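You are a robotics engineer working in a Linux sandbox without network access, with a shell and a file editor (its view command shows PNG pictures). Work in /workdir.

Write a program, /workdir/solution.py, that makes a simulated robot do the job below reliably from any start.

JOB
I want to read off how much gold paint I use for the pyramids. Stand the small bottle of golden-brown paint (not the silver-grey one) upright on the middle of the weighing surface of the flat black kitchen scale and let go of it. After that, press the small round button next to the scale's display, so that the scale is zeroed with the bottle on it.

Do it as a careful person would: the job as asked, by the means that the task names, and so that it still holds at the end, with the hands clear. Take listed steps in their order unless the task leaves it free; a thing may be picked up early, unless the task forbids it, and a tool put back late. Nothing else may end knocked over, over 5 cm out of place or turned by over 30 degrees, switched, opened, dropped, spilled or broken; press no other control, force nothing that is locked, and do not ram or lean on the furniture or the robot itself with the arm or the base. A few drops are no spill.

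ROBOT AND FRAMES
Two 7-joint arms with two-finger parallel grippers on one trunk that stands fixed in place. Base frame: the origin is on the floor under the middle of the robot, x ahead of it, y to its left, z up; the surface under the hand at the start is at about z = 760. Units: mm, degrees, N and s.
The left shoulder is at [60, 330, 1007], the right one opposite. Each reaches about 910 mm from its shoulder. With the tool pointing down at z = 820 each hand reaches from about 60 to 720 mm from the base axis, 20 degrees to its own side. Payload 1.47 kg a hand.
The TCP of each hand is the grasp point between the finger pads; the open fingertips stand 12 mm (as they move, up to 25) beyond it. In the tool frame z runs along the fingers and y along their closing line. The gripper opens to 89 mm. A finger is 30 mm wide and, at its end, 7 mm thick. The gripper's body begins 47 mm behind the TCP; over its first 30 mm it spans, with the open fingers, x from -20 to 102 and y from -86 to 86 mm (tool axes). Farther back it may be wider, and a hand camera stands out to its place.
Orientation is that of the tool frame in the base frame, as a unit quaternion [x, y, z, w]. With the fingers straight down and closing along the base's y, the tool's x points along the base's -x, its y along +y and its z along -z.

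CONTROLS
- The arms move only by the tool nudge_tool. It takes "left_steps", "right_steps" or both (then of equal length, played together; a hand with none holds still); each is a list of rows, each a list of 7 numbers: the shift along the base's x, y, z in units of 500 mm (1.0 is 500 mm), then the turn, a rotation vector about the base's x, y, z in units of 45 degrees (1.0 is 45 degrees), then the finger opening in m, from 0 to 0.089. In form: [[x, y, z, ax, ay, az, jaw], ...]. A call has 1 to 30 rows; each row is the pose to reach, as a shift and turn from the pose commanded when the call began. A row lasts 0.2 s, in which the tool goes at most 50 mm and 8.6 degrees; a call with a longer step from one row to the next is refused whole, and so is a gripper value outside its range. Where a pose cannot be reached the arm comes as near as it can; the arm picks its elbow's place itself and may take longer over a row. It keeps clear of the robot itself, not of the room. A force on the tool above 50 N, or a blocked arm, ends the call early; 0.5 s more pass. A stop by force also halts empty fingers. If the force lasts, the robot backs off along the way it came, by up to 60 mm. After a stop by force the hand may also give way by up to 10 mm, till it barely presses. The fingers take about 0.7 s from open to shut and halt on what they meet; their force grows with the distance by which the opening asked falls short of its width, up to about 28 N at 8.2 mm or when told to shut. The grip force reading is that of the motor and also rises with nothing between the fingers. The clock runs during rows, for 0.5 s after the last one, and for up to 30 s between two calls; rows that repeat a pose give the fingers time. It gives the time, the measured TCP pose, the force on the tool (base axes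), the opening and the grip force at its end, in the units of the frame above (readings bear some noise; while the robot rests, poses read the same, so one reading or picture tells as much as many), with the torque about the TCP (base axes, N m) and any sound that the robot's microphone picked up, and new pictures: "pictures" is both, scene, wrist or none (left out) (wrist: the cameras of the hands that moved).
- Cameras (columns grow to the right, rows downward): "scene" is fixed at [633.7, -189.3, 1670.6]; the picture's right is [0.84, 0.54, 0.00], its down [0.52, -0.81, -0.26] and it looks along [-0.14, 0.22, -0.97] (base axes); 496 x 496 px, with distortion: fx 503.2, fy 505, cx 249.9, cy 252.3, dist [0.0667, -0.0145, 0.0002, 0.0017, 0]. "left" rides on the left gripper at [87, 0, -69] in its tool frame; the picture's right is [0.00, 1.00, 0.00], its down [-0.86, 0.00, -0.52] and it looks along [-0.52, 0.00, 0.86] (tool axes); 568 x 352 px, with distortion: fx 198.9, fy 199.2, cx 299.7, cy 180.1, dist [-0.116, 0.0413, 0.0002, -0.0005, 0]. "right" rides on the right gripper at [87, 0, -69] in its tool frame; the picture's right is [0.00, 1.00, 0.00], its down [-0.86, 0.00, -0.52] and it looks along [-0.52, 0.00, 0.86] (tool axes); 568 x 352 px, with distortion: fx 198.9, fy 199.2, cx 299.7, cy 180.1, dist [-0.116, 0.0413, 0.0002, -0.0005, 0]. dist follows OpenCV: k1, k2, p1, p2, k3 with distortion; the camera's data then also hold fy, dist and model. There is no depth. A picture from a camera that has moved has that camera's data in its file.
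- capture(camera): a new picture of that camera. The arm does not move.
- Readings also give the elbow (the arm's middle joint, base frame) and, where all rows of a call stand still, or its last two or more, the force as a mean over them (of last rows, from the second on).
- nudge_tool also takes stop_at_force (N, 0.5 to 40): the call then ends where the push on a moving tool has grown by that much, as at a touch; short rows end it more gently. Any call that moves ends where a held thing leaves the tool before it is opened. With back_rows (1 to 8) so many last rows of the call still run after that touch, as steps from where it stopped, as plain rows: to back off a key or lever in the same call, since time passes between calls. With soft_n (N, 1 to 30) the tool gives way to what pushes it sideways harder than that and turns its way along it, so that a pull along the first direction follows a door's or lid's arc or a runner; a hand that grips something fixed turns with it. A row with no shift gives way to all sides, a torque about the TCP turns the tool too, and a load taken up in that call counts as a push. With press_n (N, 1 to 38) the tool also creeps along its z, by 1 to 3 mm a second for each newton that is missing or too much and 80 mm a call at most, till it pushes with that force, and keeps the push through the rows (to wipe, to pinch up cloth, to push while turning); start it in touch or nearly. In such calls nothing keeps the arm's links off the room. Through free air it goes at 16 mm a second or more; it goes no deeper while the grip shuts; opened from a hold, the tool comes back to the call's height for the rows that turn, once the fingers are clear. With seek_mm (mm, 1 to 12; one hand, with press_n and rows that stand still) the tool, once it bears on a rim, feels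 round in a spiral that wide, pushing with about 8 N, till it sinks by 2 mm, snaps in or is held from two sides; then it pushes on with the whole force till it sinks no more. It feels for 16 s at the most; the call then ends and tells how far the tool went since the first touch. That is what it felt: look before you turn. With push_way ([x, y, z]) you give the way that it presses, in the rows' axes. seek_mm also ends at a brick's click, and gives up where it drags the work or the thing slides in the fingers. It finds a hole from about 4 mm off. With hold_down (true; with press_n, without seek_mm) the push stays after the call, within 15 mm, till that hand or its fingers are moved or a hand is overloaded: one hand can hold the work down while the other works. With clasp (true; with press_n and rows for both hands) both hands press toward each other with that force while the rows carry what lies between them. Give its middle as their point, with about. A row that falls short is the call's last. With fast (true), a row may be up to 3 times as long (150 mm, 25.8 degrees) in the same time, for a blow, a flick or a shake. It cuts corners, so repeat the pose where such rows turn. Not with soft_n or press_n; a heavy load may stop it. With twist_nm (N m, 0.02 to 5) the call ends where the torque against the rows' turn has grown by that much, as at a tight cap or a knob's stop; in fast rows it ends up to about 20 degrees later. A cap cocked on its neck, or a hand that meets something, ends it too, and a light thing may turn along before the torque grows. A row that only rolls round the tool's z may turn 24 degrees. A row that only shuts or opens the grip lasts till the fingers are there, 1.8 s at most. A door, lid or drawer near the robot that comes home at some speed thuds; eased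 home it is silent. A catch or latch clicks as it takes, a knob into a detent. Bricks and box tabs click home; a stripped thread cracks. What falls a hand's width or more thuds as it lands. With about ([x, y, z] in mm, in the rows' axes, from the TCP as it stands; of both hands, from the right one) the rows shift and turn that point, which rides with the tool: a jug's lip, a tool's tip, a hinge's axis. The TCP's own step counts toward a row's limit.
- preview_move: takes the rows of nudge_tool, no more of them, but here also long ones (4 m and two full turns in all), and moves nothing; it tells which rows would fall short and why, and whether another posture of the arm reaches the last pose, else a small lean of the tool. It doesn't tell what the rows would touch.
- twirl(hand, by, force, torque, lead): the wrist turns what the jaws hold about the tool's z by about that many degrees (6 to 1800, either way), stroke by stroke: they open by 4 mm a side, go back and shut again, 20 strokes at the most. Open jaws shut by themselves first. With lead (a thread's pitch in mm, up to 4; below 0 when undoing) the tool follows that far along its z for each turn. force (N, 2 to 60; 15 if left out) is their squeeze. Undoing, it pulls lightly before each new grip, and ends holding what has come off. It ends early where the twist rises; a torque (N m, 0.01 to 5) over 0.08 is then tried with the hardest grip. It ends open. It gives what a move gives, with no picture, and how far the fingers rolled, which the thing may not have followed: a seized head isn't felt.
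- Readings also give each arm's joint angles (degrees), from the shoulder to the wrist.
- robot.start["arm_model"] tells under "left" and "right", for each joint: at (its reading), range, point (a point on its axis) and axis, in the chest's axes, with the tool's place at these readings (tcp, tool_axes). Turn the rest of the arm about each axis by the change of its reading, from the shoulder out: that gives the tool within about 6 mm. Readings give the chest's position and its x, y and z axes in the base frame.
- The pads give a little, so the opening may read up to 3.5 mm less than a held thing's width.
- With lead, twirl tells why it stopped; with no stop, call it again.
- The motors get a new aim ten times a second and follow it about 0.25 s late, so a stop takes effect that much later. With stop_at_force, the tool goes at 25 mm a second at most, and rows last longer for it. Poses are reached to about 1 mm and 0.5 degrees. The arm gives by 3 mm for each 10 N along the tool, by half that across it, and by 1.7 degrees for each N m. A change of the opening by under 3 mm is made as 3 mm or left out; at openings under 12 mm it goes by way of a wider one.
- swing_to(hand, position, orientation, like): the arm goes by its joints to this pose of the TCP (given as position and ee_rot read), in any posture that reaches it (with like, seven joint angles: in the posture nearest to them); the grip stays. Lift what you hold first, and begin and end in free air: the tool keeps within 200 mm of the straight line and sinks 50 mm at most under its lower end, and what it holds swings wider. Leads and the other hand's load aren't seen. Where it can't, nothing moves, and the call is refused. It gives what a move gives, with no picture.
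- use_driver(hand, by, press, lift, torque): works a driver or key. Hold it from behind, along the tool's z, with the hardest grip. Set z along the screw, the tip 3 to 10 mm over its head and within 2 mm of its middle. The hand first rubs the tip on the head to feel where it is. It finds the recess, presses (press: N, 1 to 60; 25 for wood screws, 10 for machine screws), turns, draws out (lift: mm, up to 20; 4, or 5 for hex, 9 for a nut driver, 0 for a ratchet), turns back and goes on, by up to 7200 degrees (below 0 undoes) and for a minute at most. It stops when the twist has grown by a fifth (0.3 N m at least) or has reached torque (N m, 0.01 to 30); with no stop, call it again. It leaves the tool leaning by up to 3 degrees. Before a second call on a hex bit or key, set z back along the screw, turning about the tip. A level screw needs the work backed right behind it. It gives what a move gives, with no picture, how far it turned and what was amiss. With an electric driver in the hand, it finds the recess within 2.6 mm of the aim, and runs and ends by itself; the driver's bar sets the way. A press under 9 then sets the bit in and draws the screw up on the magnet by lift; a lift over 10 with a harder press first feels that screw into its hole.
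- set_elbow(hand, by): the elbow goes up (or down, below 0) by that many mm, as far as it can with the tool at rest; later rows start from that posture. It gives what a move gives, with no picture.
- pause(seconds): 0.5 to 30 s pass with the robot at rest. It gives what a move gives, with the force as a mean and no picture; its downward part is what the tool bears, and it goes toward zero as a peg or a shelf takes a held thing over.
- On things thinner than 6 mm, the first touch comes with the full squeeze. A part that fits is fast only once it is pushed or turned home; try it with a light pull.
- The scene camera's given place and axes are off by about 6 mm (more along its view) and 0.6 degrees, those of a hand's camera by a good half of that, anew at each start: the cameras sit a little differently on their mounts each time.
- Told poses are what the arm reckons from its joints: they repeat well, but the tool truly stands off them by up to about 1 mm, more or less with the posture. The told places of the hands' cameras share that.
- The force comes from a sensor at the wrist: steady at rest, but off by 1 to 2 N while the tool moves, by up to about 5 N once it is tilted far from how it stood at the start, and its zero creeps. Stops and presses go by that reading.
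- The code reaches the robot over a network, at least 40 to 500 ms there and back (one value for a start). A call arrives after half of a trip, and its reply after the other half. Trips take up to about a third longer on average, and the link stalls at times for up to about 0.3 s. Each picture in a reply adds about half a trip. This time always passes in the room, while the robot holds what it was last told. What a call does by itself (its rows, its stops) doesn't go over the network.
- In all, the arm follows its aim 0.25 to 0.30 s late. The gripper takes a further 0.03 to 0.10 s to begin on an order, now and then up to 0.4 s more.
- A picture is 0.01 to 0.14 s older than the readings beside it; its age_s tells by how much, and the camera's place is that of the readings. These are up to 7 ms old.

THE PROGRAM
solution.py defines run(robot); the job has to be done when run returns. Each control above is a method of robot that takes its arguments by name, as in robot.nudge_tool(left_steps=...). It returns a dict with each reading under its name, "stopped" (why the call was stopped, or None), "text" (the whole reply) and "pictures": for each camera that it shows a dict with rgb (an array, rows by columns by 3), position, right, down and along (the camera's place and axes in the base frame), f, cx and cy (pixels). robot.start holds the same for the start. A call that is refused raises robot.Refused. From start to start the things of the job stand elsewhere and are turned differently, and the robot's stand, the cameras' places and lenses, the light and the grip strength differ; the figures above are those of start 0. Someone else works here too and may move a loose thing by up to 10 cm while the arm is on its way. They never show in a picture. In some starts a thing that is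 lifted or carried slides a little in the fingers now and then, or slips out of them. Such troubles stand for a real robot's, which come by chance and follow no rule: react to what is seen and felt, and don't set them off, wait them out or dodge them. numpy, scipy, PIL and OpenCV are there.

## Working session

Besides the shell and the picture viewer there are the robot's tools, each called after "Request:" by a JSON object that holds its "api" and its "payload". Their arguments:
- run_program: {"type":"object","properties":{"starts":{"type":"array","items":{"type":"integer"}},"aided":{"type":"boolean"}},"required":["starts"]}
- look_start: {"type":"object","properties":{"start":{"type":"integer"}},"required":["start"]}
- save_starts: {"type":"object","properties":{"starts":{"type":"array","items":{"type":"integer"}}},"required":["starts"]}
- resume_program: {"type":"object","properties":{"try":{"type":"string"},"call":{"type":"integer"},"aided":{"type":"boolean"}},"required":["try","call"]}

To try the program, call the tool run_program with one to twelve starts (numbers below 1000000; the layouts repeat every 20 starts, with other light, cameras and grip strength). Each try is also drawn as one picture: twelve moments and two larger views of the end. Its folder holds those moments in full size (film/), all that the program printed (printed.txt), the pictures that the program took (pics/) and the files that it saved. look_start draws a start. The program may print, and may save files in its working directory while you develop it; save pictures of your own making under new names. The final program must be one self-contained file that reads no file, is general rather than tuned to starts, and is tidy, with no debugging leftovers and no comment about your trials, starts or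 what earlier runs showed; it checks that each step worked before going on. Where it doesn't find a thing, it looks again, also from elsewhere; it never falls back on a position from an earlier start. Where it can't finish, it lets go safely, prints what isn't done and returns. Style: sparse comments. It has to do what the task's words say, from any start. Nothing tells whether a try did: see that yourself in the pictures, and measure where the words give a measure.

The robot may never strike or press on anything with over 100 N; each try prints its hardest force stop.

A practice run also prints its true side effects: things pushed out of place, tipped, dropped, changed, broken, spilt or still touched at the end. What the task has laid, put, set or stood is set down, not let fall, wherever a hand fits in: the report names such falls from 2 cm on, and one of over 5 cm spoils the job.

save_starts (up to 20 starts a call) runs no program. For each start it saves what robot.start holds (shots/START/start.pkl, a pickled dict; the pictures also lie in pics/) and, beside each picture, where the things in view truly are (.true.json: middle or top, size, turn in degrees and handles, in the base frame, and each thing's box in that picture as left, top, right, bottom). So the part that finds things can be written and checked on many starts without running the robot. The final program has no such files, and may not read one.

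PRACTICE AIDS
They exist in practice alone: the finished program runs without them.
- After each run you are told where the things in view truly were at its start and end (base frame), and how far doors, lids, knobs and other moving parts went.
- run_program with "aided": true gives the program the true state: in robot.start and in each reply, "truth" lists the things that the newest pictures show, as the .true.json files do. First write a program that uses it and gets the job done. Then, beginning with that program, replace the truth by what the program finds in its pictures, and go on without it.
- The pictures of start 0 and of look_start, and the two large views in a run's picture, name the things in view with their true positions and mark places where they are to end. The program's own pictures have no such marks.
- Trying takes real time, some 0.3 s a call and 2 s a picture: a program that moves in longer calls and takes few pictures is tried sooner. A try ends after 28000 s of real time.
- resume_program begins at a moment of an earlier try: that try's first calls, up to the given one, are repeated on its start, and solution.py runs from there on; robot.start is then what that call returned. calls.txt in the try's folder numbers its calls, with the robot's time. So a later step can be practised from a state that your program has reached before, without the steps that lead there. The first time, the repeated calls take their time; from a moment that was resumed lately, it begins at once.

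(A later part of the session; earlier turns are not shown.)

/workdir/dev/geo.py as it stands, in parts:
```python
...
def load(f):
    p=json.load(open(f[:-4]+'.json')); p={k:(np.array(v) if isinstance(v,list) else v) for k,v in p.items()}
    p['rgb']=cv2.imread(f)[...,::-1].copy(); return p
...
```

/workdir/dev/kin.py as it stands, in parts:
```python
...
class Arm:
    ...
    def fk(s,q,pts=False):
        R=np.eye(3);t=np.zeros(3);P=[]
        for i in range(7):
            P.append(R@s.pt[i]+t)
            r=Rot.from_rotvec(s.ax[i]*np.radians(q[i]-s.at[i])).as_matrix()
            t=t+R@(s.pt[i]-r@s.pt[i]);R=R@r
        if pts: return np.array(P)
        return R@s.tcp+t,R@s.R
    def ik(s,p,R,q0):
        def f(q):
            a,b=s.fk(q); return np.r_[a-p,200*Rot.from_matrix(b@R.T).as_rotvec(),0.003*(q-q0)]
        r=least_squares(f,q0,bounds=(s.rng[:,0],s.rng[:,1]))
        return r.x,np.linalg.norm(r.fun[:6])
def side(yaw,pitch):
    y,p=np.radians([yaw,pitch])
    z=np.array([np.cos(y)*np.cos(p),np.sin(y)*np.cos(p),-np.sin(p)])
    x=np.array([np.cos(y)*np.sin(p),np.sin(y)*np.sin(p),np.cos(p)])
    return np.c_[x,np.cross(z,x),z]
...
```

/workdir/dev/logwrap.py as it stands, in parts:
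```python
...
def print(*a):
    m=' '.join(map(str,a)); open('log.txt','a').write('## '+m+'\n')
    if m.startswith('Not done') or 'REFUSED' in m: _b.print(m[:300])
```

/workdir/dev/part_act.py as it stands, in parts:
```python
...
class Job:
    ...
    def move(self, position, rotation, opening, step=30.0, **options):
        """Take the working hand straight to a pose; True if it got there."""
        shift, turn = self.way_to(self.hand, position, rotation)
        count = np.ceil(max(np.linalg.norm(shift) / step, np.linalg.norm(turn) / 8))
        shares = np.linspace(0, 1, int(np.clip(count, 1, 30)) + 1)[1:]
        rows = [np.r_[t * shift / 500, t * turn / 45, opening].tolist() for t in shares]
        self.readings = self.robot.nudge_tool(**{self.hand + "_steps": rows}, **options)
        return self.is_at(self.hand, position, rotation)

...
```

Request:
{"api": "run_program", "payload": {"starts": [40,41,42,43,44,45,46,47,48,49,50,51], "aided": true}}

```text
start 40: the program ran to its end; ended at 180 s after 129 calls; force stops 0; side effects: none; picture: runs/006_start40/film.png
truly, at the start (base frame, mm): gold paint bottle middle [777.0, 8.0, 807.0], turned -121.0 degrees; kitchen scale pan top [578.0, 0.0, 778.0], turned -90.0 degrees; kitchen scale tare button middle [474.0, -55.0, 779.0], slid to -0.0 (shut 0.0, open 2.0); kitchen scale middle [560.0, 0.0, 769.0], turned -90.0 degrees; dish of silver paint middle [760.0, 230.0, 774.0], turned -90.0 degrees; wide flat brush middle [701.0, 330.0, 767.0], turned 2.0 degrees; gold paint cap middle [777.0, 8.0, 849.0], turned -121.0 degrees; medium flat brush middle [706.0, 389.0, 766.0], turned -2.0 degrees; narrow flat brush middle [696.0, 443.0, 766.0], turned 4.0 degrees; folded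 gold pyramid middle [724.0, -292.0, 792.0], its own corners [[847.0, -300.0, 767.0], [847.0, -291.0, 767.0], [661.0, -182.0, 762.0], [655.0, -398.0, 762.0]], 73% lying open; dish of gold paint middle [860.0, 230.0, 774.0], turned -90.0 degrees
truly, at the end (base frame, mm): gold paint bottle middle [701.0, -4.0, 807.0], turned -115.0 degrees; kitchen scale pan top [578.0, 0.0, 778.0], turned -90.0 degrees; kitchen scale tare button middle [473.0, -55.0, 779.0], slid to -0.0 (shut 0.0, open 2.0); gold paint cap middle [701.0, -4.0, 849.0], turned -115.0 degrees; kitchen scale middle [560.0, 0.0, 769.0], turned -90.0 degrees; folded gold pyramid middle [724.0, -292.0, 792.0], its own corners [[847.0, -300.0, 767.0], [847.0, -291.0, 767.0], [661.0, -182.0, 762.0], [655.0, -398.0, 762.0]], 73% lying open; dish of silver paint middle [760.0, 230.0, 774.0], turned -90.0 degrees; top silver blank middle [777.0, -289.0, 764.0], its own corners [[676.0, -151.0, 764.0], [622.0, -360.0, 761.0], [834.0, -414.0, 767.0], [892.0, -209.0, 766.0]], 100% lying open; gold pyramid blank middle [785.0, -299.0, 763.0], its own corners [[650.0, -179.0, 762.0], [652.0, -392.0, 762.0], [863.0, -415.0, 764.0], [884.0, -201.0, 765.0]], 100% lying open; gold pyramid blank middle [784.0, -303.0, 761.0], its own corners [[654.0, -182.0, 761.0], [646.0, -402.0, 761.0], [865.0, -420.0, 762.0], [884.0, -199.0, 762.0]], 100% lying open; silver pyramid blank middle [785.0, -306.0, 761.0], its own corners [[653.0, -184.0, 760.0], [649.0, -406.0, 760.0], [862.0, -422.0, 762.0], [889.0, -204.0, 761.0]], 100% lying open; silver pyramid blank middle [787.0, -303.0, 762.0], its own corners [[658.0, -182.0, 761.0], [642.0, -395.0, 762.0], [869.0, -418.0, 764.0], [891.0, -207.0, 764.0]], 100% lying open; silver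 pyramid blank middle [788.0, -305.0, 762.0], its own corners [[656.0, -184.0, 761.0], [648.0, -399.0, 761.0], [868.0, -420.0, 763.0], [892.0, -207.0, 763.0]], 100% lying open; wide flat brush middle [701.0, 330.0, 767.0], turned 2.0 degrees; dish of gold paint middle [860.0, 230.0, 774.0], turned -90.0 degrees; medium flat brush middle [706.0, 389.0, 766.0], turned -2.0 degrees
truly, parts that move: kitchen scale tare button slides from 0 (shut) to 2 (open) mm: -0 at the start, -0 to -0 on the way, -0 at the end
Not done: too many attempts failed

start 41: the program ran to its end; ended at 65 s after 36 calls; force stops 0; side effects: none; picture: runs/006_start41/film.png
truly, at the start (base frame, mm): gold paint bottle middle [892.0, 86.0, 807.0], turned 22.0 degrees; kitchen scale pan top [578.0, 100.0, 778.0], turned -90.0 degrees; kitchen scale tare button middle [474.0, 45.0, 779.0], slid to -0.0 (shut 0.0, open 2.0); folded gold pyramid middle [724.0, -192.0, 792.0], its own corners [[847.0, -200.0, 767.0], [847.0, -191.0, 767.0], [661.0, -82.0, 762.0], [655.0, -298.0, 762.0]], 73% lying open; kitchen scale middle [560.0, 100.0, 769.0], turned -90.0 degrees; top silver blank middle [778.0, -189.0, 764.0], its own corners [[676.0, -51.0, 764.0], [622.0, -260.0, 761.0], [834.0, -314.0, 767.0], [892.0, -109.0, 766.0]], 100% lying open; gold pyramid blank middle [785.0, -199.0, 763.0], its own corners [[650.0, -79.0, 762.0], [652.0, -292.0, 762.0], [863.0, -315.0, 764.0], [884.0, -101.0, 765.0]], 100% lying open; gold pyramid blank middle [784.0, -203.0, 761.0], its own corners [[654.0, -82.0, 761.0], [646.0, -302.0, 761.0], [865.0, -320.0, 762.0], [884.0, -99.0, 762.0]], 100% lying open; silver pyramid blank middle [785.0, -206.0, 761.0], its own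 corners [[653.0, -84.0, 760.0], [649.0, -306.0, 760.0], [862.0, -322.0, 762.0], [889.0, -104.0, 761.0]], 100% lying open; silver pyramid blank middle [787.0, -203.0, 762.0], its own corners [[658.0, -82.0, 761.0], [642.0, -295.0, 762.0], [869.0, -318.0, 764.0], [891.0, -107.0, 764.0]], 100% lying open; silver pyramid blank middle [788.0, -205.0, 762.0], its own corners [[656.0, -84.0, 761.0], [648.0, -299.0, 761.0], [868.0, -320.0, 763.0], [892.0, -107.0, 763.0]], 100% lying open; wide flat brush middle [701.0, 430.0, 767.0], turned 2.0 degrees; dish of silver paint middle [760.0, 330.0, 774.0], turned -90.0 degrees; medium flat brush middle [706.0, 489.0, 766.0], turned -2.0 degrees; narrow flat brush middle [696.0, 543.0, 766.0], turned 4.0 degrees
truly, at the end (base frame, mm): gold paint bottle middle [579.0, 95.0, 825.0], turned 15.0 degrees; kitchen scale pan top [578.0, 100.0, 778.0], turned -90.0 degrees; kitchen scale tare button middle [474.0, 45.0, 779.0], slid to -0.0 (shut 0.0, open 2.0); gold paint cap middle [579.0, 95.0, 867.0], turned 15.0 degrees; kitchen scale middle [560.0, 100.0, 769.0], turned -90.0 degrees; folded gold pyramid middle [724.0, -192.0, 792.0], its own corners [[847.0, -200.0, 767.0], [847.0, -191.0, 767.0], [661.0, -82.0, 762.0], [655.0, -298.0, 762.0]], 73% lying open; top silver blank middle [778.0, -189.0, 764.0], its own corners [[676.0, -51.0, 764.0], [622.0, -260.0, 761.0], [834.0, -314.0, 767.0], [892.0, -109.0, 766.0]], 100% lying open; gold pyramid blank middle [785.0, -199.0, 763.0], its own corners [[650.0, -79.0, 762.0], [652.0, -292.0, 762.0], [863.0, -315.0, 764.0], [884.0, -101.0, 765.0]], 100% lying open; gold pyramid blank middle [784.0, -203.0, 761.0], its own corners [[654.0, -82.0, 761.0], [646.0, -302.0, 761.0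], [865.0, -320.0, 762.0], [884.0, -99.0, 762.0]], 100% lying open; silver pyramid blank middle [785.0, -206.0, 761.0], its own corners [[653.0, -84.0, 760.0], [649.0, -306.0, 760.0], [862.0, -322.0, 762.0], [889.0, -104.0, 761.0]], 100% lying open; silver pyramid blank middle [787.0, -203.0, 762.0], its own corners [[658.0, -82.0, 761.0], [642.0, -295.0, 762.0], [869.0, -318.0, 764.0], [891.0, -107.0, 764.0]], 100% lying open; silver pyramid blank middle [788.0, -205.0, 762.0], its own corners [[656.0, -84.0, 761.0], [648.0, -299.0, 761.0], [868.0, -320.0, 763.0], [892.0, -107.0, 763.0]], 100% lying open; dish of silver paint middle [760.0, 330.0, 774.0], turned -90.0 degrees; wide flat brush middle [701.0, 430.0, 767.0], turned 2.0 degrees
truly, parts that move: kitchen scale tare button slides from 0 (shut) to 2 (open) mm: -0 at the start, -0 to 1.5 on the way, -0 at the end

start 42: the program ran to its end; ended at 70 s after 38 calls; force stops 0; side effects: none; picture: runs/006_start42/film.png
truly, at the start (base frame, mm): gold paint bottle middle [943.0, 293.0, 807.0], turned -143.0 degrees; kitchen scale pan top [578.0, 300.0, 778.0], turned -90.0 degrees; kitchen scale tare button middle [474.0, 245.0, 779.0], slid to -0.0 (shut 0.0, open 2.0); kitchen scale middle [560.0, 300.0, 769.0], turned -90.0 degrees; dish of silver paint middle [760.0, 530.0, 774.0], turned -90.0 degrees; wide flat brush middle [701.0, 630.0, 767.0], turned 2.0 degrees; medium flat brush middle [706.0, 689.0, 766.0], turned -2.0 degrees; folded gold pyramid middle [724.0, 8.0, 792.0], its own corners [[847.0, 0.0, 767.0], [847.0, 9.0, 767.0], [661.0, 118.0, 762.0], [655.0, -98.0, 762.0]], 73% lying open
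truly, at the end (base frame, mm): gold paint bottle middle [578.0, 293.0, 825.0], turned -145.0 degrees; kitchen scale pan top [578.0, 300.0, 778.0], turned -90.0 degrees; kitchen scale tare button middle [474.0, 245.0, 779.0], slid to -0.0 (shut 0.0, open 2.0); gold paint cap middle [578.0, 293.0, 867.0], turned -145.0 degrees; kitchen scale middle [560.0, 300.0, 769.0], turned -90.0 degrees; folded gold pyramid middle [724.0, 8.0, 792.0], its own corners [[847.0, 0.0, 767.0], [847.0, 9.0, 767.0], [661.0, 118.0, 762.0], [655.0, -98.0, 762.0]], 73% lying open; top silver blank middle [778.0, 11.0, 764.0], its own corners [[676.0, 149.0, 764.0], [622.0, -60.0, 761.0], [835.0, -114.0, 767.0], [892.0, 91.0, 766.0]], 100% lying open; gold pyramid blank middle [785.0, 1.0, 763.0], its own corners [[650.0, 121.0, 762.0], [652.0, -92.0, 762.0], [863.0, -115.0, 764.0], [884.0, 99.0, 765.0]], 100% lying open; gold pyramid blank middle [784.0, -3.0, 761.0], its own corners [[654.0, 118.0, 761.0], [646.0, -102.0, 761.0], [865.0, -120.0, 762.0], [884.0, 101.0, 762.0]], 100% lying open; silver pyramid blank middle [785.0, -6.0, 761.0], its own corners [[653.0, 116.0, 760.0], [649.0, -106.0, 760.0], [862.0, -122.0, 762.0], [889.0, 96.0, 761.0]], 100% lying open; silver pyramid blank middle [787.0, -3.0, 762.0], its own corners [[658.0, 118.0, 761.0], [642.0, -95.0, 762.0], [869.0, -118.0, 764.0], [891.0, 93.0, 764.0]], 100% lying open; silver pyramid blank middle [788.0, -5.0, 762.0], its own corners [[656.0, 116.0, 761.0], [648.0, -99.0, 761.0], [868.0, -120.0, 763.0], [892.0, 93.0, 763.0]], 100% lying open; dish of silver paint middle [760.0, 530.0, 774.0], turned -90.0 degrees
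truly, parts that move: kitchen scale tare button slides from 0 (shut) to 2 (open) mm: -0 at the start, -0 to 1.5 on the way, -0 at the end

start 43: the program ran to its end; ended at 64 s after 38 calls; force stops 0; side effects: none; picture: runs/006_start43/film.png
truly, at the start (base frame, mm): gold paint bottle middle [873.0, 49.0, 807.0], turned 67.0 degrees; kitchen scale pan top [578.0, 0.0, 778.0], turned -90.0 degrees; kitchen scale tare button middle [474.0, -55.0, 779.0], slid to -0.0 (shut 0.0, open 2.0); kitchen scale middle [560.0, 0.0, 769.0], turned -90.0 degrees; wide flat brush middle [701.0, 330.0, 767.0], turned 2.0 degrees; dish of silver paint middle [760.0, 230.0, 774.0], turned -90.0 degrees; medium flat brush middle [706.0, 389.0, 766.0], turned -2.0 degrees; narrow flat brush middle [696.0, 443.0, 766.0], turned 4.0 degrees; folded gold pyramid middle [724.0, -292.0, 792.0], its own corners [[847.0, -300.0, 767.0], [847.0, -291.0, 767.0], [661.0, -182.0, 762.0], [655.0, -398.0, 762.0]], 73% lying open; dish of gold paint middle [860.0, 230.0, 774.0], turned -90.0 degrees
truly, at the end (base frame, mm): gold paint bottle middle [577.0, 1.0, 825.0], turned 51.0 degrees; kitchen scale tare button middle [474.0, -55.0, 779.0], slid to -0.0 (shut 0.0, open 2.0); gold paint cap middle [577.0, 1.0, 867.0], turned 51.0 degrees; kitchen scale middle [560.0, 0.0, 769.0], turned -90.0 degrees; wide flat brush middle [701.0, 330.0, 767.0], turned 2.0 degrees; medium flat brush middle [706.0, 389.0, 766.0], turned -2.0 degrees; dish of silver paint middle [760.0, 230.0, 774.0], turned -90.0 degrees; narrow flat brush middle [696.0, 443.0, 766.0], turned 4.0 degrees; folded gold pyramid middle [724.0, -292.0, 792.0], its own corners [[847.0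, -300.0, 767.0], [847.0, -291.0, 767.0], [661.0, -182.0, 762.0], [655.0, -398.0, 762.0]], 73% lying open; dish of gold paint middle [860.0, 230.0, 774.0], turned -90.0 degrees; top silver blank middle [777.0, -289.0, 764.0], its own corners [[676.0, -151.0, 764.0], [622.0, -360.0, 761.0], [834.0, -414.0, 767.0], [892.0, -209.0, 766.0]], 100% lying open; gold pyramid blank middle [785.0, -299.0, 763.0], its own corners [[650.0, -179.0, 762.0], [652.0, -392.0, 762.0], [863.0, -415.0, 764.0], [884.0, -201.0, 765.0]], 100% lying open; gold pyramid blank middle [784.0, -303.0, 761.0], its own corners [[654.0, -182.0, 761.0], [646.0, -402.0, 761.0], [865.0, -420.0, 762.0], [884.0, -199.0, 762.0]], 100% lying open
truly, parts that move: kitchen scale tare button slides from 0 (shut) to 2 (open) mm: -0 at the start, -0 to 1.5 on the way, -0 at the end

start 44: the program ran to its end; ended at 56 s after 36 calls; force stops 0; side effects: none; picture: runs/006_start44/film.png
truly, at the start (base frame, mm): gold paint bottle middle [760.0, 93.0, 807.0], turned -166.0 degrees; kitchen scale pan top [578.0, 50.0, 778.0], turned -90.0 degrees; kitchen scale tare button middle [474.0, -5.0, 779.0], slid to -0.0 (shut 0.0, open 2.0); folded gold pyramid middle [724.0, -242.0, 792.0], its own corners [[847.0, -250.0, 767.0], [847.0, -241.0, 767.0], [661.0, -132.0, 762.0], [655.0, -348.0, 762.0]], 73% lying open; kitchen scale middle [560.0, 50.0, 769.0], turned -90.0 degrees; top silver blank middle [777.0, -239.0, 764.0], its own corners [[676.0, -101.0, 764.0], [622.0, -310.0, 761.0], [834.0, -364.0, 767.0], [892.0, -159.0, 766.0]], 100% lying open; gold pyramid blank middle [785.0, -249.0, 763.0], its own corners [[650.0, -129.0, 762.0], [652.0, -342.0, 762.0],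 [863.0, -365.0, 764.0], [884.0, -151.0, 765.0]], 100% lying open; silver pyramid blank middle [787.0, -253.0, 762.0], its own corners [[658.0, -132.0, 761.0], [642.0, -345.0, 762.0], [869.0, -368.0, 764.0], [891.0, -157.0, 764.0]], 100% lying open; wide flat brush middle [701.0, 380.0, 767.0], turned 2.0 degrees; gold paint cap middle [760.0, 93.0, 849.0], turned -166.0 degrees; dish of silver paint middle [760.0, 280.0, 774.0], turned -90.0 degrees; medium flat brush middle [706.0, 439.0, 766.0], turned -2.0 degrees; narrow flat brush middle [696.0, 493.0, 766.0], turned 4.0 degrees
truly, at the end (base frame, mm): gold paint bottle middle [579.0, 48.0, 825.0], turned -176.0 degrees; kitchen scale pan top [578.0, 50.0, 778.0], turned -90.0 degrees; kitchen scale tare button middle [474.0, -5.0, 779.0], slid to -0.0 (shut 0.0, open 2.0); gold paint cap middle [579.0, 48.0, 867.0], turned -176.0 degrees; kitchen scale middle [560.0, 50.0, 769.0], turned -90.0 degrees; folded gold pyramid middle [724.0, -242.0, 792.0], its own corners [[847.0, -250.0, 767.0], [847.0, -241.0, 767.0], [661.0, -132.0, 762.0], [655.0, -348.0, 762.0]], 73% lying open; top silver blank middle [777.0, -239.0, 764.0], its own corners [[676.0, -101.0, 764.0], [622.0, -310.0, 761.0], [834.0, -364.0, 767.0], [892.0, -159.0, 766.0]], 100% lying open; gold pyramid blank middle [785.0, -249.0, 763.0], its own corners [[650.0, -129.0, 762.0], [652.0, -342.0, 762.0], [863.0, -365.0, 764.0], [884.0, -151.0, 765.0]], 100% lying open; gold pyramid blank middle [784.0, -253.0, 761.0], its own corners [[654.0, -132.0, 761.0], [646.0, -352.0, 761.0], [865.0, -370.0, 762.0], [884.0, -149.0, 762.0]], 100% lying open; silver pyramid blank middle [785.0, -256.0, 761.0], its own corners [[653.0, -134.0, 760.0],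 [649.0, -356.0, 760.0], [862.0, -372.0, 762.0], [889.0, -154.0, 761.0]], 100% lying open; silver pyramid blank middle [787.0, -253.0, 762.0], its own corners [[658.0, -132.0, 761.0], [642.0, -345.0, 762.0], [869.0, -368.0, 764.0], [891.0, -157.0, 764.0]], 100% lying open; silver pyramid blank middle [788.0, -255.0, 762.0], its own corners [[656.0, -134.0, 761.0], [648.0, -349.0, 761.0], [868.0, -370.0, 763.0], [892.0, -157.0, 763.0]], 100% lying open; dish of silver paint middle [760.0, 280.0, 774.0], turned -90.0 degrees; wide flat brush middle [701.0, 380.0, 767.0], turned 2.0 degrees
truly, parts that move: kitchen scale tare button slides from 0 (shut) to 2 (open) mm: -0 at the start, -0 to 1.5 on the way, -0 at the end

start 45: the program ran to its end; ended at 69 s after 39 calls; force stops 0; side effects: none; picture: runs/006_start45/film.png
truly, at the start (base frame, mm): gold paint bottle middle [899.0, 81.0, 807.0], turned -50.0 degrees; kitchen scale pan top [578.0, 0.0, 778.0], turned -90.0 degrees; kitchen scale tare button middle [474.0, -55.0, 779.0], slid to -0.0 (shut 0.0, open 2.0); kitchen scale middle [560.0, 0.0, 769.0], turned -90.0 degrees; folded gold pyramid middle [724.0, -292.0, 792.0], its own corners [[847.0, -300.0, 767.0], [847.0, -291.0, 767.0], [661.0, -182.0, 762.0], [655.0, -398.0, 762.0]], 73% lying open; dish of silver paint middle [760.0, 230.0, 774.0], turned -90.0 degrees; wide flat brush middle [701.0, 330.0, 767.0], turned 2.0 degrees; medium flat brush middle [706.0, 389.0, 766.0], turned -2.0 degrees
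truly, at the end (base frame, mm): gold paint bottle middle [574.0, 4.0, 825.0], turned -59.0 degrees; kitchen scale tare button middle [474.0, -55.0, 779.0], slid to -0.0 (shut 0.0, open 2.0); gold paint cap middle [574.0, 4.0, 867.0], turned -59.0 degrees; kitchen scale middle [560.0, 0.0, 769.0], turned -90.0 degrees; wide flat brush middle [701.0, 330.0, 767.0], turned 2.0 degrees; medium flat brush middle [706.0, 389.0, 766.0], turned -2.0 degrees; dish of silver paint middle [760.0, 230.0, 774.0], turned -90.0 degrees; narrow flat brush middle [696.0, 443.0, 766.0], turned 4.0 degrees; folded gold pyramid middle [724.0, -292.0, 792.0], its own corners [[847.0, -300.0, 767.0], [847.0, -291.0, 767.0], [661.0, -182.0, 762.0], [655.0, -398.0, 762.0]], 73% lying open; dish of gold paint middle [860.0, 230.0, 774.0], turned -90.0 degrees; top silver blank middle [777.0, -289.0, 764.0], its own corners [[676.0, -151.0, 764.0], [622.0, -360.0, 761.0], [834.0, -414.0, 767.0], [892.0, -209.0, 766.0]], 100% lying open; gold pyramid blank middle [785.0, -299.0, 763.0], its own corners [[650.0, -179.0, 762.0], [652.0, -392.0, 762.0], [863.0, -415.0, 764.0], [884.0, -201.0, 765.0]], 100% lying open
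truly, parts that move: kitchen scale tare button slides from 0 (shut) to 2 (open) mm: -0 at the start, -0 to 1.6 on the way, -0 at the end

start 46: the program ran to its end; ended at 76 s after 38 calls; force stops 0; side effects: none; picture: runs/006_start46/film.png
truly, at the start (base frame, mm): gold paint bottle middle [874.0, 109.0, 807.0], turned 107.0 degrees; kitchen scale pan top [578.0, 0.0, 778.0], turned -90.0 degrees; kitchen scale tare button middle [474.0, -55.0, 779.0], slid to -0.0 (shut 0.0, open 2.0); kitchen scale middle [560.0, 0.0, 769.0], turned -90.0 degrees; folded gold pyramid middle [724.0, -292.0, 792.0], its own corners [[847.0, -300.0, 767.0], [847.0, -291.0, 767.0], [661.0, -182.0, 762.0], [655.0, -398.0, 762.0]], 73% lying open
truly, at the end (base frame, mm): gold paint bottle middle [580.0, -3.0, 825.0], turned 89.0 degrees; kitchen scale tare button middle [474.0, -55.0, 779.0], slid to -0.0 (shut 0.0, open 2.0); gold paint cap middle [580.0, -3.0, 867.0], turned 89.0 degrees; kitchen scale middle [560.0, 0.0, 769.0], turned -90.0 degrees; wide flat brush middle [701.0, 330.0, 767.0], turned 2.0 degrees; medium flat brush middle [706.0, 389.0, 766.0], turned -2.0 degrees; dish of silver paint middle [760.0, 230.0, 774.0], turned -90.0 degrees; narrow flat brush middle [696.0, 443.0, 766.0], turned 4.0 degrees; folded gold pyramid middle [724.0, -292.0, 792.0], its own corners [[847.0, -300.0, 767.0], [847.0, -291.0, 767.0], [661.0, -182.0, 762.0], [655.0, -398.0, 762.0]], 73% lying open; top silver blank middle [777.0, -289.0, 764.0], its own corners [[676.0, -151.0, 764.0], [622.0, -360.0, 761.0], [834.0, -414.0, 767.0], [892.0, -209.0, 766.0]], 100% lying open; dish of gold paint middle [860.0, 230.0, 774.0], turned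 -90.0 degrees; gold pyramid blank middle [785.0, -299.0, 763.0], its own corners [[650.0, -179.0, 762.0], [652.0, -392.0, 762.0], [863.0, -415.0, 764.0], [884.0, -201.0, 765.0]], 100% lying open; gold pyramid blank middle [784.0, -303.0, 761.0], its own corners [[654.0, -182.0, 761.0], [646.0, -402.0, 761.0], [865.0, -420.0, 762.0], [884.0, -199.0, 762.0]], 100% lying open
truly, parts that move: kitchen scale tare button slides from 0 (shut) to 2 (open) mm: -0 at the start, -0 to 1.6 on the way, -0 at the end

start 47: the program ran to its end; ended at 67 s after 37 calls; force stops 0; side effects: none; picture: runs/006_start47/film.png
truly, at the start (base frame, mm): gold paint bottle middle [862.0, 133.0, 807.0], turned -103.0 degrees; kitchen scale pan top [578.0, 0.0, 778.0], turned -90.0 degrees; kitchen scale tare button middle [474.0, -55.0, 779.0], slid to -0.0 (shut 0.0, open 2.0); kitchen scale middle [560.0, 0.0, 769.0], turned -90.0 degrees; folded gold pyramid middle [724.0, -292.0, 792.0], its own corners [[847.0, -300.0, 767.0], [847.0, -291.0, 767.0], [661.0, -182.0, 762.0], [655.0, -398.0, 762.0]], 73% lying open
truly, at the end (base frame, mm): gold paint bottle middle [579.0, 1.0, 825.0], turned -120.0 degrees; kitchen scale tare button middle [474.0, -55.0, 779.0], slid to -0.0 (shut 0.0, open 2.0); gold paint cap middle [579.0, 1.0, 867.0], turned -120.0 degrees; kitchen scale middle [560.0, 0.0, 769.0], turned -90.0 degrees; wide flat brush middle [701.0, 330.0, 767.0], turned 2.0 degrees; medium flat brush middle [706.0, 389.0, 766.0], turned -2.0 degrees; dish of silver paint middle [760.0, 230.0, 774.0], turned -90.0 degrees; narrow flat brush middle [696.0, 443.0, 766.0], turned 4.0 degrees; folded gold pyramid middle [724.0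, -292.0, 792.0], its own corners [[847.0, -300.0, 767.0], [847.0, -291.0, 767.0], [661.0, -182.0, 762.0], [655.0, -398.0, 762.0]], 73% lying open; top silver blank middle [777.0, -289.0, 764.0], its own corners [[676.0, -151.0, 764.0], [622.0, -360.0, 761.0], [834.0, -414.0, 767.0], [892.0, -209.0, 766.0]], 100% lying open; dish of gold paint middle [860.0, 230.0, 774.0], turned -90.0 degrees; gold pyramid blank middle [785.0, -299.0, 763.0], its own corners [[650.0, -179.0, 762.0], [652.0, -392.0, 762.0], [863.0, -415.0, 764.0], [884.0, -201.0, 765.0]], 100% lying open; gold pyramid blank middle [784.0, -303.0, 761.0], its own corners [[654.0, -182.0, 761.0], [646.0, -402.0, 761.0], [865.0, -420.0, 762.0], [884.0, -199.0, 762.0]], 100% lying open
truly, parts that move: kitchen scale tare button slides from 0 (shut) to 2 (open) mm: -0 at the start, -0 to 1.5 on the way, -0 at the end

start 48: the program ran to its end; ended at 63 s after 39 calls; force stops 0; side effects: none; picture: runs/006_start48/film.png
truly, at the start (base frame, mm): gold paint bottle middle [862.0, 40.0, 807.0], turned -4.0 degrees; kitchen scale pan top [578.0, 0.0, 778.0], turned -90.0 degrees; kitchen scale tare button middle [474.0, -55.0, 779.0], slid to -0.0 (shut 0.0, open 2.0); kitchen scale middle [560.0, 0.0, 769.0], turned -90.0 degrees; wide flat brush middle [701.0, 330.0, 767.0], turned 2.0 degrees; dish of silver paint middle [760.0, 230.0, 774.0], turned -90.0 degrees; medium flat brush middle [706.0, 389.0, 766.0], turned -2.0 degrees; folded gold pyramid middle [724.0, -292.0, 792.0], its own corners [[847.0, -300.0, 767.0], [847.0, -291.0, 767.0], [661.0, -182.0, 762.0], [655.0, -398.0, 762.0]], 73% lying open; narrow flat brush middle [696.0, 443.0, 766.0],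 turned 4.0 degrees; dish of gold paint middle [860.0, 230.0, 774.0], turned -90.0 degrees; top silver blank middle [777.0, -289.0, 764.0], its own corners [[676.0, -151.0, 764.0], [622.0, -360.0, 761.0], [834.0, -414.0, 767.0], [892.0, -209.0, 766.0]], 100% lying open; gold paint cap middle [862.0, 40.0, 849.0], turned -4.0 degrees
truly, at the end (base frame, mm): gold paint bottle middle [576.0, 1.0, 825.0], turned -17.0 degrees; kitchen scale tare button middle [474.0, -55.0, 779.0], slid to -0.0 (shut 0.0, open 2.0); gold paint cap middle [576.0, 1.0, 867.0], turned -17.0 degrees; kitchen scale middle [560.0, 0.0, 769.0], turned -90.0 degrees; wide flat brush middle [701.0, 330.0, 767.0], turned 2.0 degrees; medium flat brush middle [706.0, 389.0, 766.0], turned -2.0 degrees; dish of silver paint middle [760.0, 230.0, 774.0], turned -90.0 degrees; narrow flat brush middle [696.0, 443.0, 766.0], turned 4.0 degrees; folded gold pyramid middle [724.0, -292.0, 792.0], its own corners [[847.0, -300.0, 767.0], [847.0, -291.0, 767.0], [661.0, -182.0, 762.0], [655.0, -398.0, 762.0]], 73% lying open; top silver blank middle [777.0, -289.0, 764.0], its own corners [[676.0, -151.0, 764.0], [622.0, -360.0, 761.0], [834.0, -414.0, 767.0], [892.0, -209.0, 766.0]], 100% lying open; dish of gold paint middle [860.0, 230.0, 774.0], turned -90.0 degrees; gold pyramid blank middle [785.0, -299.0, 763.0], its own corners [[650.0, -179.0, 762.0], [652.0, -392.0, 762.0], [863.0, -415.0, 764.0], [884.0, -201.0, 765.0]], 100% lying open; gold pyramid blank middle [784.0, -303.0, 761.0], its own corners [[654.0, -182.0, 761.0], [646.0, -402.0, 761.0], [865.0, -420.0, 762.0], [884.0, -199.0, 762.0]], 100% lying open
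truly, parts that move: kitchen scale tare button slides from 0 (shut) to 2 (open) mm: -0 at the start, -0 to 1.5 on the way, -0 at the end

start 49: the program ran to its end; ended at 75 s after 39 calls; force stops 0; side effects: none; picture: runs/006_start49/film.png
truly, at the start (base frame, mm): gold paint bottle middle [818.0, 21.0, 807.0], turned 82.0 degrees; kitchen scale pan top [628.0, 0.0, 778.0], turned -90.0 degrees; kitchen scale tare button middle [524.0, -55.0, 779.0], slid to -0.0 (shut 0.0, open 2.0); kitchen scale middle [610.0, 0.0, 769.0], turned -90.0 degrees; gold paint cap middle [818.0, 21.0, 849.0], turned 82.0 degrees; folded gold pyramid middle [774.0, -292.0, 792.0], its own corners [[897.0, -300.0, 767.0], [897.0, -291.0, 767.0], [711.0, -182.0, 762.0], [705.0, -398.0, 762.0]], 73% lying open; dish of silver paint middle [810.0, 230.0, 774.0], turned -90.0 degrees; wide flat brush middle [751.0, 330.0, 767.0], turned 2.0 degrees
truly, at the end (base frame, mm): gold paint bottle middle [628.0, -7.0, 825.0], turned 73.0 degrees; kitchen scale tare button middle [524.0, -55.0, 779.0], slid to -0.0 (shut 0.0, open 2.0); gold paint cap middle [628.0, -7.0, 867.0], turned 73.0 degrees; kitchen scale middle [610.0, 0.0, 769.0], turned -90.0 degrees; wide flat brush middle [751.0, 330.0, 767.0], turned 2.0 degrees; medium flat brush middle [756.0, 389.0, 766.0], turned -2.0 degrees; dish of silver paint middle [810.0, 230.0, 774.0], turned -90.0 degrees; narrow flat brush middle [746.0, 443.0, 766.0], turned 4.0 degrees; folded gold pyramid middle [774.0, -292.0, 792.0], its own corners [[897.0, -300.0, 767.0], [897.0, -291.0, 767.0], [711.0, -182.0, 762.0], [705.0, -398.0, 762.0]], 73% lying open; dish of gold paint middle [910.0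, 230.0, 774.0], turned -90.0 degrees; top silver blank middle [827.0, -289.0, 764.0], its own corners [[726.0, -151.0, 764.0], [672.0, -360.0, 761.0], [884.0, -414.0, 767.0], [942.0, -209.0, 766.0]], 100% lying open; gold pyramid blank middle [835.0, -299.0, 763.0], its own corners [[700.0, -179.0, 762.0], [702.0, -392.0, 762.0], [913.0, -415.0, 764.0], [934.0, -201.0, 765.0]], 100% lying open
truly, parts that move: kitchen scale tare button slides from 0 (shut) to 2 (open) mm: -0 at the start, -0 to 1.3 on the way, -0 at the end

start 50: the program ran to its end; ended at 72 s after 46 calls; force stops 0; side effects: none; picture: runs/006_start50/film.png
truly, at the start (base frame, mm): gold paint bottle middle [740.0, 129.0, 807.0], turned 146.0 degrees; kitchen scale pan top [578.0, 50.0, 778.0], turned -90.0 degrees; kitchen scale tare button middle [474.0, -5.0, 779.0], slid to -0.0 (shut 0.0, open 2.0); kitchen scale middle [560.0, 50.0, 769.0], turned -90.0 degrees; gold paint cap middle [740.0, 129.0, 849.0], turned 146.0 degrees; wide flat brush middle [701.0, 380.0, 767.0], turned 2.0 degrees
truly, at the end (base frame, mm): gold paint bottle middle [580.0, 47.0, 825.0], turned 131.0 degrees; kitchen scale pan top [578.0, 50.0, 778.0], turned -90.0 degrees; kitchen scale tare button middle [474.0, -5.0, 779.0], slid to -0.0 (shut 0.0, open 2.0); gold paint cap middle [580.0, 47.0, 867.0], turned 131.0 degrees; kitchen scale middle [560.0, 50.0, 769.0], turned -90.0 degrees; folded gold pyramid middle [724.0, -242.0, 792.0], its own corners [[847.0, -250.0, 767.0], [847.0, -241.0, 767.0], [661.0, -132.0, 762.0], [655.0, -348.0, 762.0]], 73% lying open; top silver blank middle [777.0, -239.0, 764.0], its own corners [[676.0, -101.0, 764.0], [622.0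, -310.0, 761.0], [834.0, -364.0, 767.0], [892.0, -159.0, 766.0]], 100% lying open; gold pyramid blank middle [785.0, -249.0, 763.0], its own corners [[650.0, -129.0, 762.0], [652.0, -342.0, 762.0], [863.0, -365.0, 764.0], [884.0, -151.0, 765.0]], 100% lying open; gold pyramid blank middle [784.0, -253.0, 761.0], its own corners [[654.0, -132.0, 761.0], [646.0, -352.0, 761.0], [865.0, -370.0, 762.0], [884.0, -149.0, 762.0]], 100% lying open; silver pyramid blank middle [785.0, -256.0, 761.0], its own corners [[653.0, -134.0, 760.0], [649.0, -356.0, 760.0], [862.0, -372.0, 762.0], [889.0, -154.0, 761.0]], 100% lying open; silver pyramid blank middle [787.0, -253.0, 762.0], its own corners [[658.0, -132.0, 761.0], [642.0, -345.0, 762.0], [869.0, -368.0, 764.0], [891.0, -157.0, 764.0]], 100% lying open; silver pyramid blank middle [788.0, -255.0, 762.0], its own corners [[656.0, -134.0, 761.0], [648.0, -349.0, 761.0], [868.0, -370.0, 763.0], [892.0, -157.0, 763.0]], 100% lying open; dish of silver paint middle [760.0, 280.0, 774.0], turned -90.0 degrees; wide flat brush middle [701.0, 380.0, 767.0], turned 2.0 degrees
truly, parts that move: kitchen scale tare button slides from 0 (shut) to 2 (open) mm: -0 at the start, -0 to 1.5 on the way, -0 at the end

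start 51: the program ran to its end; ended at 62 s after 38 calls; force stops 0; side effects: none; picture: runs/006_start51/film.png
truly, at the start (base frame, mm): gold paint bottle middle [802.0, 123.0, 807.0], turned 103.0 degrees; kitchen scale pan top [578.0, 0.0, 778.0], turned -90.0 degrees; kitchen scale tare button middle [474.0, -55.0, 779.0], slid to -0.0 (shut 0.0, open 2.0); kitchen scale middle [560.0, 0.0, 769.0], turned -90.0 degrees; folded gold pyramid middle [724.0, -292.0, 792.0], its own corners [[847.0, -300.0, 767.0], [847.0, -291.0, 767.0], [661.0, -182.0, 762.0], [655.0, -398.0, 762.0]], 73% lying open; gold paint cap middle [802.0, 123.0, 849.0], turned 103.0 degrees; wide flat brush middle [701.0, 330.0, 767.0], turned 2.0 degrees; dish of silver paint middle [760.0, 230.0, 774.0], turned -90.0 degrees; top silver blank middle [777.0, -289.0, 764.0], its own corners [[676.0, -151.0, 764.0], [622.0, -360.0, 761.0], [834.0, -414.0, 767.0], [892.0, -209.0, 766.0]], 100% lying open; medium flat brush middle [706.0, 389.0, 766.0], turned -2.0 degrees; gold pyramid blank middle [785.0, -299.0, 763.0], its own corners [[650.0, -179.0, 762.0], [652.0, -392.0, 762.0], [863.0, -415.0, 764.0], [884.0, -201.0, 765.0]], 100% lying open; gold pyramid blank middle [784.0, -303.0, 761.0], its own corners [[654.0, -182.0, 761.0], [646.0, -402.0, 761.0], [865.0, -420.0, 762.0], [884.0, -199.0, 762.0]], 100% lying open; silver pyramid blank middle [785.0, -306.0, 761.0], its own corners [[653.0, -184.0, 760.0], [649.0, -406.0, 760.0], [862.0, -422.0, 762.0], [889.0, -204.0, 761.0]], 100% lying open; silver pyramid blank middle [787.0, -303.0, 762.0], its own corners [[658.0, -182.0, 761.0], [642.0, -395.0, 762.0], [869.0, -418.0, 764.0], [891.0, -207.0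, 764.0]], 100% lying open; silver pyramid blank middle [788.0, -305.0, 762.0], its own corners [[656.0, -184.0, 761.0], [648.0, -399.0, 761.0], [868.0, -420.0, 763.0], [892.0, -207.0, 763.0]], 100% lying open
truly, at the end (base frame, mm): gold paint bottle middle [580.0, -4.0, 825.0], turned 86.0 degrees; kitchen scale tare button middle [474.0, -55.0, 779.0], slid to -0.0 (shut 0.0, open 2.0); gold paint cap middle [580.0, -4.0, 867.0], turned 86.0 degrees; kitchen scale middle [560.0, 0.0, 769.0], turned -90.0 degrees; wide flat brush middle [701.0, 330.0, 767.0], turned 2.0 degrees; medium flat brush middle [706.0, 389.0, 766.0], turned -2.0 degrees; dish of silver paint middle [760.0, 230.0, 774.0], turned -90.0 degrees; narrow flat brush middle [696.0, 443.0, 766.0], turned 4.0 degrees; folded gold pyramid middle [724.0, -292.0, 792.0], its own corners [[847.0, -300.0, 767.0], [847.0, -291.0, 767.0], [661.0, -182.0, 762.0], [655.0, -398.0, 762.0]], 73% lying open; top silver blank middle [777.0, -289.0, 764.0], its own corners [[676.0, -151.0, 764.0], [622.0, -360.0, 761.0], [834.0, -414.0, 767.0], [892.0, -209.0, 766.0]], 100% lying open; dish of gold paint middle [860.0, 230.0, 774.0], turned -90.0 degrees; gold pyramid blank middle [785.0, -299.0, 763.0], its own corners [[650.0, -179.0, 762.0], [652.0, -392.0, 762.0], [863.0, -415.0, 764.0], [884.0, -201.0, 765.0]], 100% lying open; gold pyramid blank middle [784.0, -303.0, 761.0], its own corners [[654.0, -182.0, 761.0], [646.0, -402.0, 761.0], [865.0, -420.0, 762.0], [884.0, -199.0, 762.0]], 100% lying open
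truly, parts that move: kitchen scale tare button slides from 0 (shut) to 2 (open) mm: -0 at the start, -0 to 1.5 on the way, -0 at the end
```

```bash
cd /workdir; python3 dev/sumr.py 'runs/00[56]_*' | cut -c1-700; sed -n '8,48p' runs/006_start40/log.txt | sed -e 's/nudge_tool/n/' -e 's/| S.*//' -e 's/the commanded pose.*|/|/' | cut -c1-210
```

```text
005_start3 n=39 rounds=0 off=4 clicks=1 zero=0/0 
005_start17 n=40 rounds=0 off=2 clicks=1 zero=0/0  [7]gold pyramid blank [ 785. -299.  763.]->[ 784. -303.  761.] None [23]gold pyramid blank [ 784. -303.  761.]->[ 785. -299.  763.] None [26]gold pyramid blank [ 785. -299.  763.]->[ 784. -303.  761.] None
005_start19 n=41 rounds=0 off=0 clicks=1 zero=0/0 
006_start40 n=130 rounds=14 off=123 clicks=0 zero=0/0 FAIL [15]STOP stopped in row 7 (left hand): the held thing left the tool; the commanded p
006_start41 n=37 rounds=3 off=5 clicks=1 zero=1/1 
006_start42 n=39 rounds=3 off=7 clicks=1 zero=1/1  [10]gold pyramid blank [784.  -3. 761.]->[785.   1. 763.] None [14]gold pyramid blank [785.   1. 763.]->[784.  -3. 761.] None
006_start43 n=39 rounds=3 off=1 clicks=1 zero=1/1  [7]gold pyramid blank [ 784. -303.  761.]->[ 785. -299.  763.] None [15]gold pyramid blank [ 785. -299.  763.]->[ 784. -303.  761.] None
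006_start44 n=37 rounds=3 off=2 clicks=1 zero=1/1  [4]gold pyramid blank [ 785. -249.  763.]->[ 784. -253.  761.] None
006_start45 n=40 rounds=3 off=6 clicks=1 zero=1/1  [15]tilt 3 [15]inhand [-4.  2. -7.] [16]tilt 3 [16]inhand [-4.  2. -7.] [17]tilt 3 [17]inhand [-4.  2. -7.] [18]inhand [-4.  2. -7.]
006_start46 n=39 rounds=3 off=4 clicks=1 zero=1/1 
006_start47 n=38 rounds=3 off=1 clicks=1 zero=1/1  [4]gold pyramid blank [ 785. -299.  763.]->[ 784. -303.  761.] None
006_start48 n=40 rounds=3 off=2 clicks=1 zero=1/1  [7]gold pyramid blank [ 784. -303.  761.]->[ 785. -299.  763.] None [15]gold pyramid blank [ 785. -299.  763.]->[ 784. -303.  761.] None
006_start49 n=40 rounds=3 off=7 clicks=1 zero=1/1  [25]gold pyramid blank [ 834. -303.  761.]->[ 835. -299.  763.] None [27]gold pyramid blank [ 835. -299.  763.]->[ 834. -303.  761.] None [38]gold pyramid blank [ 834. -303.  761.]->[ 835. -299.  763.] None
006_start50 n=47 rounds=4 off=4 clicks=1 zero=1/1  [11]STOP stopped in row 3 (left hand): the held thing left the tool; the commanded p
006_start51 n=39 rounds=3 off=4 clicks=1 zero=1/1  [7]gold pyramid blank [ 784. -303.  761.]->[ 785. -299.  763.] None [15]gold pyramid blank [ 785. -299.  763.]->[ 784. -303.  761.] None
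[6] swing_to left t=14.9 p=[503.6, 47.2, 1000.4] F=[0.2, 0.3, 0.4] w=88.7 g=0.1 | B [777.0, 8.0, 807.0] tilt 0 
[7] n left t=17.4 p=[674.0, 53.0, 876.5] F=[-0.1, 0.1, -0.1] w=88.7 g=0.1 | B [777.0, 8.0, 807.0] tilt 0 
[8] capture left | B [777.0, 8.0, 807.0] tilt 0 
[9] n left t=19.5 p=[724.1, 31.9, 844.0] F=[0.0, 0.6, 0.3] w=88.7 g=0.0 | B [777.0, 8.0, 807.0] tilt 0 
[10] capture left | B [777.0, 8.0, 807.0] tilt 0 
[11] n left t=23.6 p=[775.4, 8.3, 812.5] F=[-0.3, 0.0, 0.2] w=88.7 g=0.1 | B [777.0, 8.0, 807.0] tilt 0 
[12] n left t=25.2 p=[775.1, 7.9, 812.4] F=[0.2, 0.2, 0.0] w=63.6 g=28.2 | B [777.0, 7.0, 807.0] tilt 0 
[13] n left t=26.9 p=[776.0, 8.1, 849.6] F=[0.2, -0.2, -1.5] w=63.6 g=27.7 | B [778.0, 7.0, 844.0] tilt 1 
[14] capture right | B [778.0, 7.0, 845.0] tilt 1 
[15] n left t=30.0 p=[656.3, 4.0, 849.8] F=[-0.3, -0.4, 0.1] w=50.0 g=0.0 STOP stopped in row 7 (left hand): the held thing left the tool; | B [701.0, -4.0, 807.0] tilt 0 
[16] n left t=31.5 p=[656.3, 3.9, 849.6] F=[-0.2, -0.3, 0.0] w=88.7 g=0.1 | B [701.0, -4.0, 807.0] tilt 0 
[17] n left t=33.2 p=[587.5, 41.6, 894.8] F=[-0.1, 0.1, -0.4] w=88.7 g=0.0 | B [701.0, -4.0, 807.0] tilt 0 
[18] n left t=34.9 p=[587.9, 41.5, 999.8] F=[0.2, -0.2, 0.0] w=88.7 g=0.1 | B [701.0, -4.0, 807.0] tilt 0 
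[19] swing_to left t=36.5 p=[503.7, 48.9, 1000.1] F=[0.5, 0.0, 0.8] w=88.7 g=0.1 | B [701.0, -4.0, 807.0] tilt 0 
[20] capture left | B [701.0, -4.0, 807.0] tilt 0 
## round left [690.  -2. 823.] [561.  -1.] -0.4 110.9
[21] n left t=39.4 p=[591.2, 51.0, 895.2] F=[0.1, 0.1, 0.6] w=88.7 g=0.0 | B [701.0, -4.0, 807.0] tilt 0 
[22] capture left | B [701.0, -4.0, 807.0] tilt 0 
[23] n left t=41.5 p=[653.8, 20.5, 844.2] F=[0.5, 0.0, 0.0] w=88.7 g=0.1 | B [701.0, -4.0, 807.0] tilt 0 
[24] capture left | B [701.0, -4.0, 807.0] tilt 0 
[25] n left t=43.1 p=[653.5, 20.3, 844.3] F=[-0.1, 0.2, 0.0] w=88.7 g=0.1 | B [701.0, -4.0, 807.0] tilt 0 
[26] n left t=44.8 p=[582.9, 56.4, 888.8] F=[-0.5, -0.1, 0.3] w=88.7 g=0.0 | B [701.0, -4.0, 807.0] tilt 0 
[27] n left t=46.5 p=[584.6, 56.0, 999.8] F=[0.0, 0.3, -0.5] w=88.7 g=0.1 | B [701.0, -4.0, 807.0] tilt 0 
[28] swing_to left t=48.1 p=[502.5, 47.5, 999.5] F=[0.2, -0.8, -0.2] w=88.7 g=0.1 | B [701.0, -4.0, 807.0] tilt 0 
[29] capture left | B [701.0, -4.0, 807.0] tilt 0 
## round left [690.  -4. 823.] [561.  -1.] -0.5 111.2
[30] n left t=51.1 p=[590.8, 49.0, 895.8] F=[-0.1, -0.3, 0.5] w=88.7 g=0.1 | B [701.0, -4.0, 807.0] tilt 0 
[31] capture left | B [701.0, -4.0, 807.0] tilt 0 
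[32] n left t=53.2 p=[653.5, 21.4, 843.9] F=[0.1, 0.2, 0.4] w=88.7 g=0.0 | B [701.0, -4.0, 807.0] tilt 0 
[33] capture left | B [701.0, -4.0, 807.0] tilt 0 
[34] n left t=54.9 p=[653.2, 21.7, 844.2] F=[0.2, 0.1, 0.1] w=88.7 g=0.0 | B [701.0, -4.0, 807.0] tilt 0 
[35] n left t=56.4 p=[583.7, 57.1, 889.0] F=[0.0, -0.1, -0.2] w=88.7 g=0.1 | B [701.0, -4.0, 807.0] tilt 0 
[36] n left t=58.1 p=[584.1, 58.1, 1000.6] F=[0.0, 0.1, 0.5] w=88.7 g=0.1 | B [701.0, -4.0, 807.0] tilt 0 
[37] swing_to left t=59.7 p=[503.0, 48.1, 1000.3] F=[0.1, -0.2, 0.5] w=88.7 g=0.0 | B [701.0, -4.0, 807.0] tilt 0 
[38] capture left | B [701.0, -4.0, 807.0] tilt 0 
## round left [688.  -2. 823.] [561.  -1.] -0.4 108.9
[39] n left t=62.7 p=[587.9, 50.1, 894.7] F=[-0.2, -0.1, 0.4] w=88.7 g=0.1 | B [701.0, -4.0, 807.0] tilt 0 
[40] capture left | B [701.0, -4.0, 807.0] tilt 0 
[41] n left t=64.8 p=[654.1, 20.8, 844.0] F=[-0.2, 0.0, 0.6] w=88.7 g=0.0 | B [701.0, -4.0, 807.0] tilt 0 
[42] capture left | B [701.0, -4.0, 807.0] tilt 0 
[43] n left t=66.5 p=[653.6, 21.0, 844.2] F=[-0.1, -0.1, 1.3] w=88.7 g=0.0 | B [701.0, -4.0, 807.0] tilt 0 
```

```bash
cd /workdir && cat > dev/reach.py <<'EOF'
import sys; sys.path.insert(0,'dev')
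from kin import *
np.set_printoptions(precision=0,suppress=True,linewidth=200)
st=pickle.load(open('shots/0/start.pkl','rb')); A=Arm(st,'left'); print(A.rng.T)
for p,yaw in (((745,0),0),((745,0),-15),((745,100),0),((745,300),0),((795,0),0),((450,170),-22),((450,470),20),((450,70),-33)):
    out=[]
    for pitch in (45,55,65,75,85,95,105,115):
        q0=np.array([25,40,0,80,0,40,0.]); q,e=A.ik(np.r_[p,792],side(yaw,pitch),q0); out.append(e)
    print(p,yaw,np.array(out))
for p in ((578,0),(578,300),(578,-100)):
    yaw=np.degrees(np.arctan2(p[1]-330,p[0]-60))
    for pitch in (10,15,20,30):
        q,e=A.ik(np.r_[p,830],side(yaw,pitch),np.array([-yaw,30,0,130,0,-60,0.])); print(p,pitch,q,round(e),A.fk(q,True)[:,2])
EOF
python3 dev/reach.py; python3 - <<'EOF'
import glob
for f in glob.glob('/workdir/runs/003*/printed.txt'):
    L=open(f).read().split('\n')
    for i,l in enumerate(L):
        if 'left the tool' in l: print(f.split('/')[3],l[:62],l[l.index('| B'):])
EOF
```

```text
[[-175. -116. -175.   -3. -175.  -95. -175.]
 [ 175.  118.  175.  181.  175.  178.  175.]]
(745, 0) 0 [ 0.  0.  0.  0. 11. 35. 60. 84.]
(745, 0) -15 [ 0.  0.  0.  0. 10. 36. 63. 90.]
(745, 100) 0 [ 0.  0.  0.  0.  0. 12. 38. 64.]
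(745, 300) 0 [ 0.  0.  0.  0.  0.  0. 17. 45.]
(795, 0) 0 [  0.   0.   0.  17.  40.  64.  89. 113.]
(450, 170) -22 [0. 0. 0. 0. 0. 0. 0. 0.]
(450, 470) 20 [0. 0. 0. 0. 0. 0. 0. 0.]
(450, 70) -33 [0. 0. 0. 0. 0. 0. 0. 0.]
(578, 0) 10 [ 33.  54.   0. 124.   0. -78.  -0.] 0 [1007. 1007. 1180. 1137.  798.  798.  856.]
(578, 0) 15 [ 33.  50.   0. 127.   0. -71.  -0.] 0 [1007. 1007. 1197. 1157.  820.  820.  869.]
(578, 0) 20 [ 33.  45.   0. 129.   0. -64.  -0.] 0 [1007. 1007. 1213. 1176.  843.  843.  881.]
(578, 0) 30 [ 33.  37.   0. 131.   0. -49.  -0.] 0 [1007. 1007. 1240. 1208.  887.  887.  905.]
(578, 300) 10 [  3.  51.   0. 141.   0. -93.  -0.] 0 [1007. 1007. 1190. 1149.  798.  798.  856.]
(578, 300) 15 [  3.  46.   0. 144.   0. -86.  -0.] 0 [1007. 1007. 1209. 1171.  820.  820.  869.]
(578, 300) 20 [  3.  41.   0. 147.   0. -78.  -0.] 0 [1007. 1007. 1227. 1193.  843.  843.  881.]
(578, 300) 30 [  3.  31.   0. 150.   0. -61.  -0.] 0 [1007. 1007. 1258. 1231.  887.  887.  905.]
(578, -100) 10 [ 40.  58.   0. 111.   0. -69.  -0.] 0 [1007. 1007. 1164. 1119.  798.  798.  856.]
(578, -100) 15 [ 40.  54.   0. 114.   0. -63.  -0.] 0 [1007. 1007. 1181. 1139.  820.  820.  869.]
(578, -100) 20 [ 40.  50.   0. 116.   0. -56.  -0.] 0 [1007. 1007. 1197. 1157.  843.  843.  881.]
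(578, -100) 30 [ 40.  43.  -0. 118.   0. -41.  -0.] 0 [1007. 1007. 1222. 1187.  887.  887.  905.]
003_start19 [10] nudge_tool right t=20.3 p=[906.2, -112.0, 852.2] F=[0.0,  | B [906.0, -108.0, 807.0] tilt 0
003_start19 [22] nudge_tool right t=39.8 p=[734.1, -104.1, 852.4] F=[0.2,  | B [801.0, -100.0, 807.0] tilt 0 | S [560.0, -100.0] -90.0
003_start18 [10] nudge_tool right t=20.8 p=[793.4, -83.1, 851.3] F=[-0.2,  | B [794.0, -82.0, 807.0] tilt 0 | S [560.0, -50.0] -90.0
003_start9 [12] nudge_tool left t=21.4 p=[628.8, -0.2, 852.3] F=[1.2, -1. | B [679.0, -14.0, 825.0] tilt 0 | S [610.0, 0.0] -90.0
```

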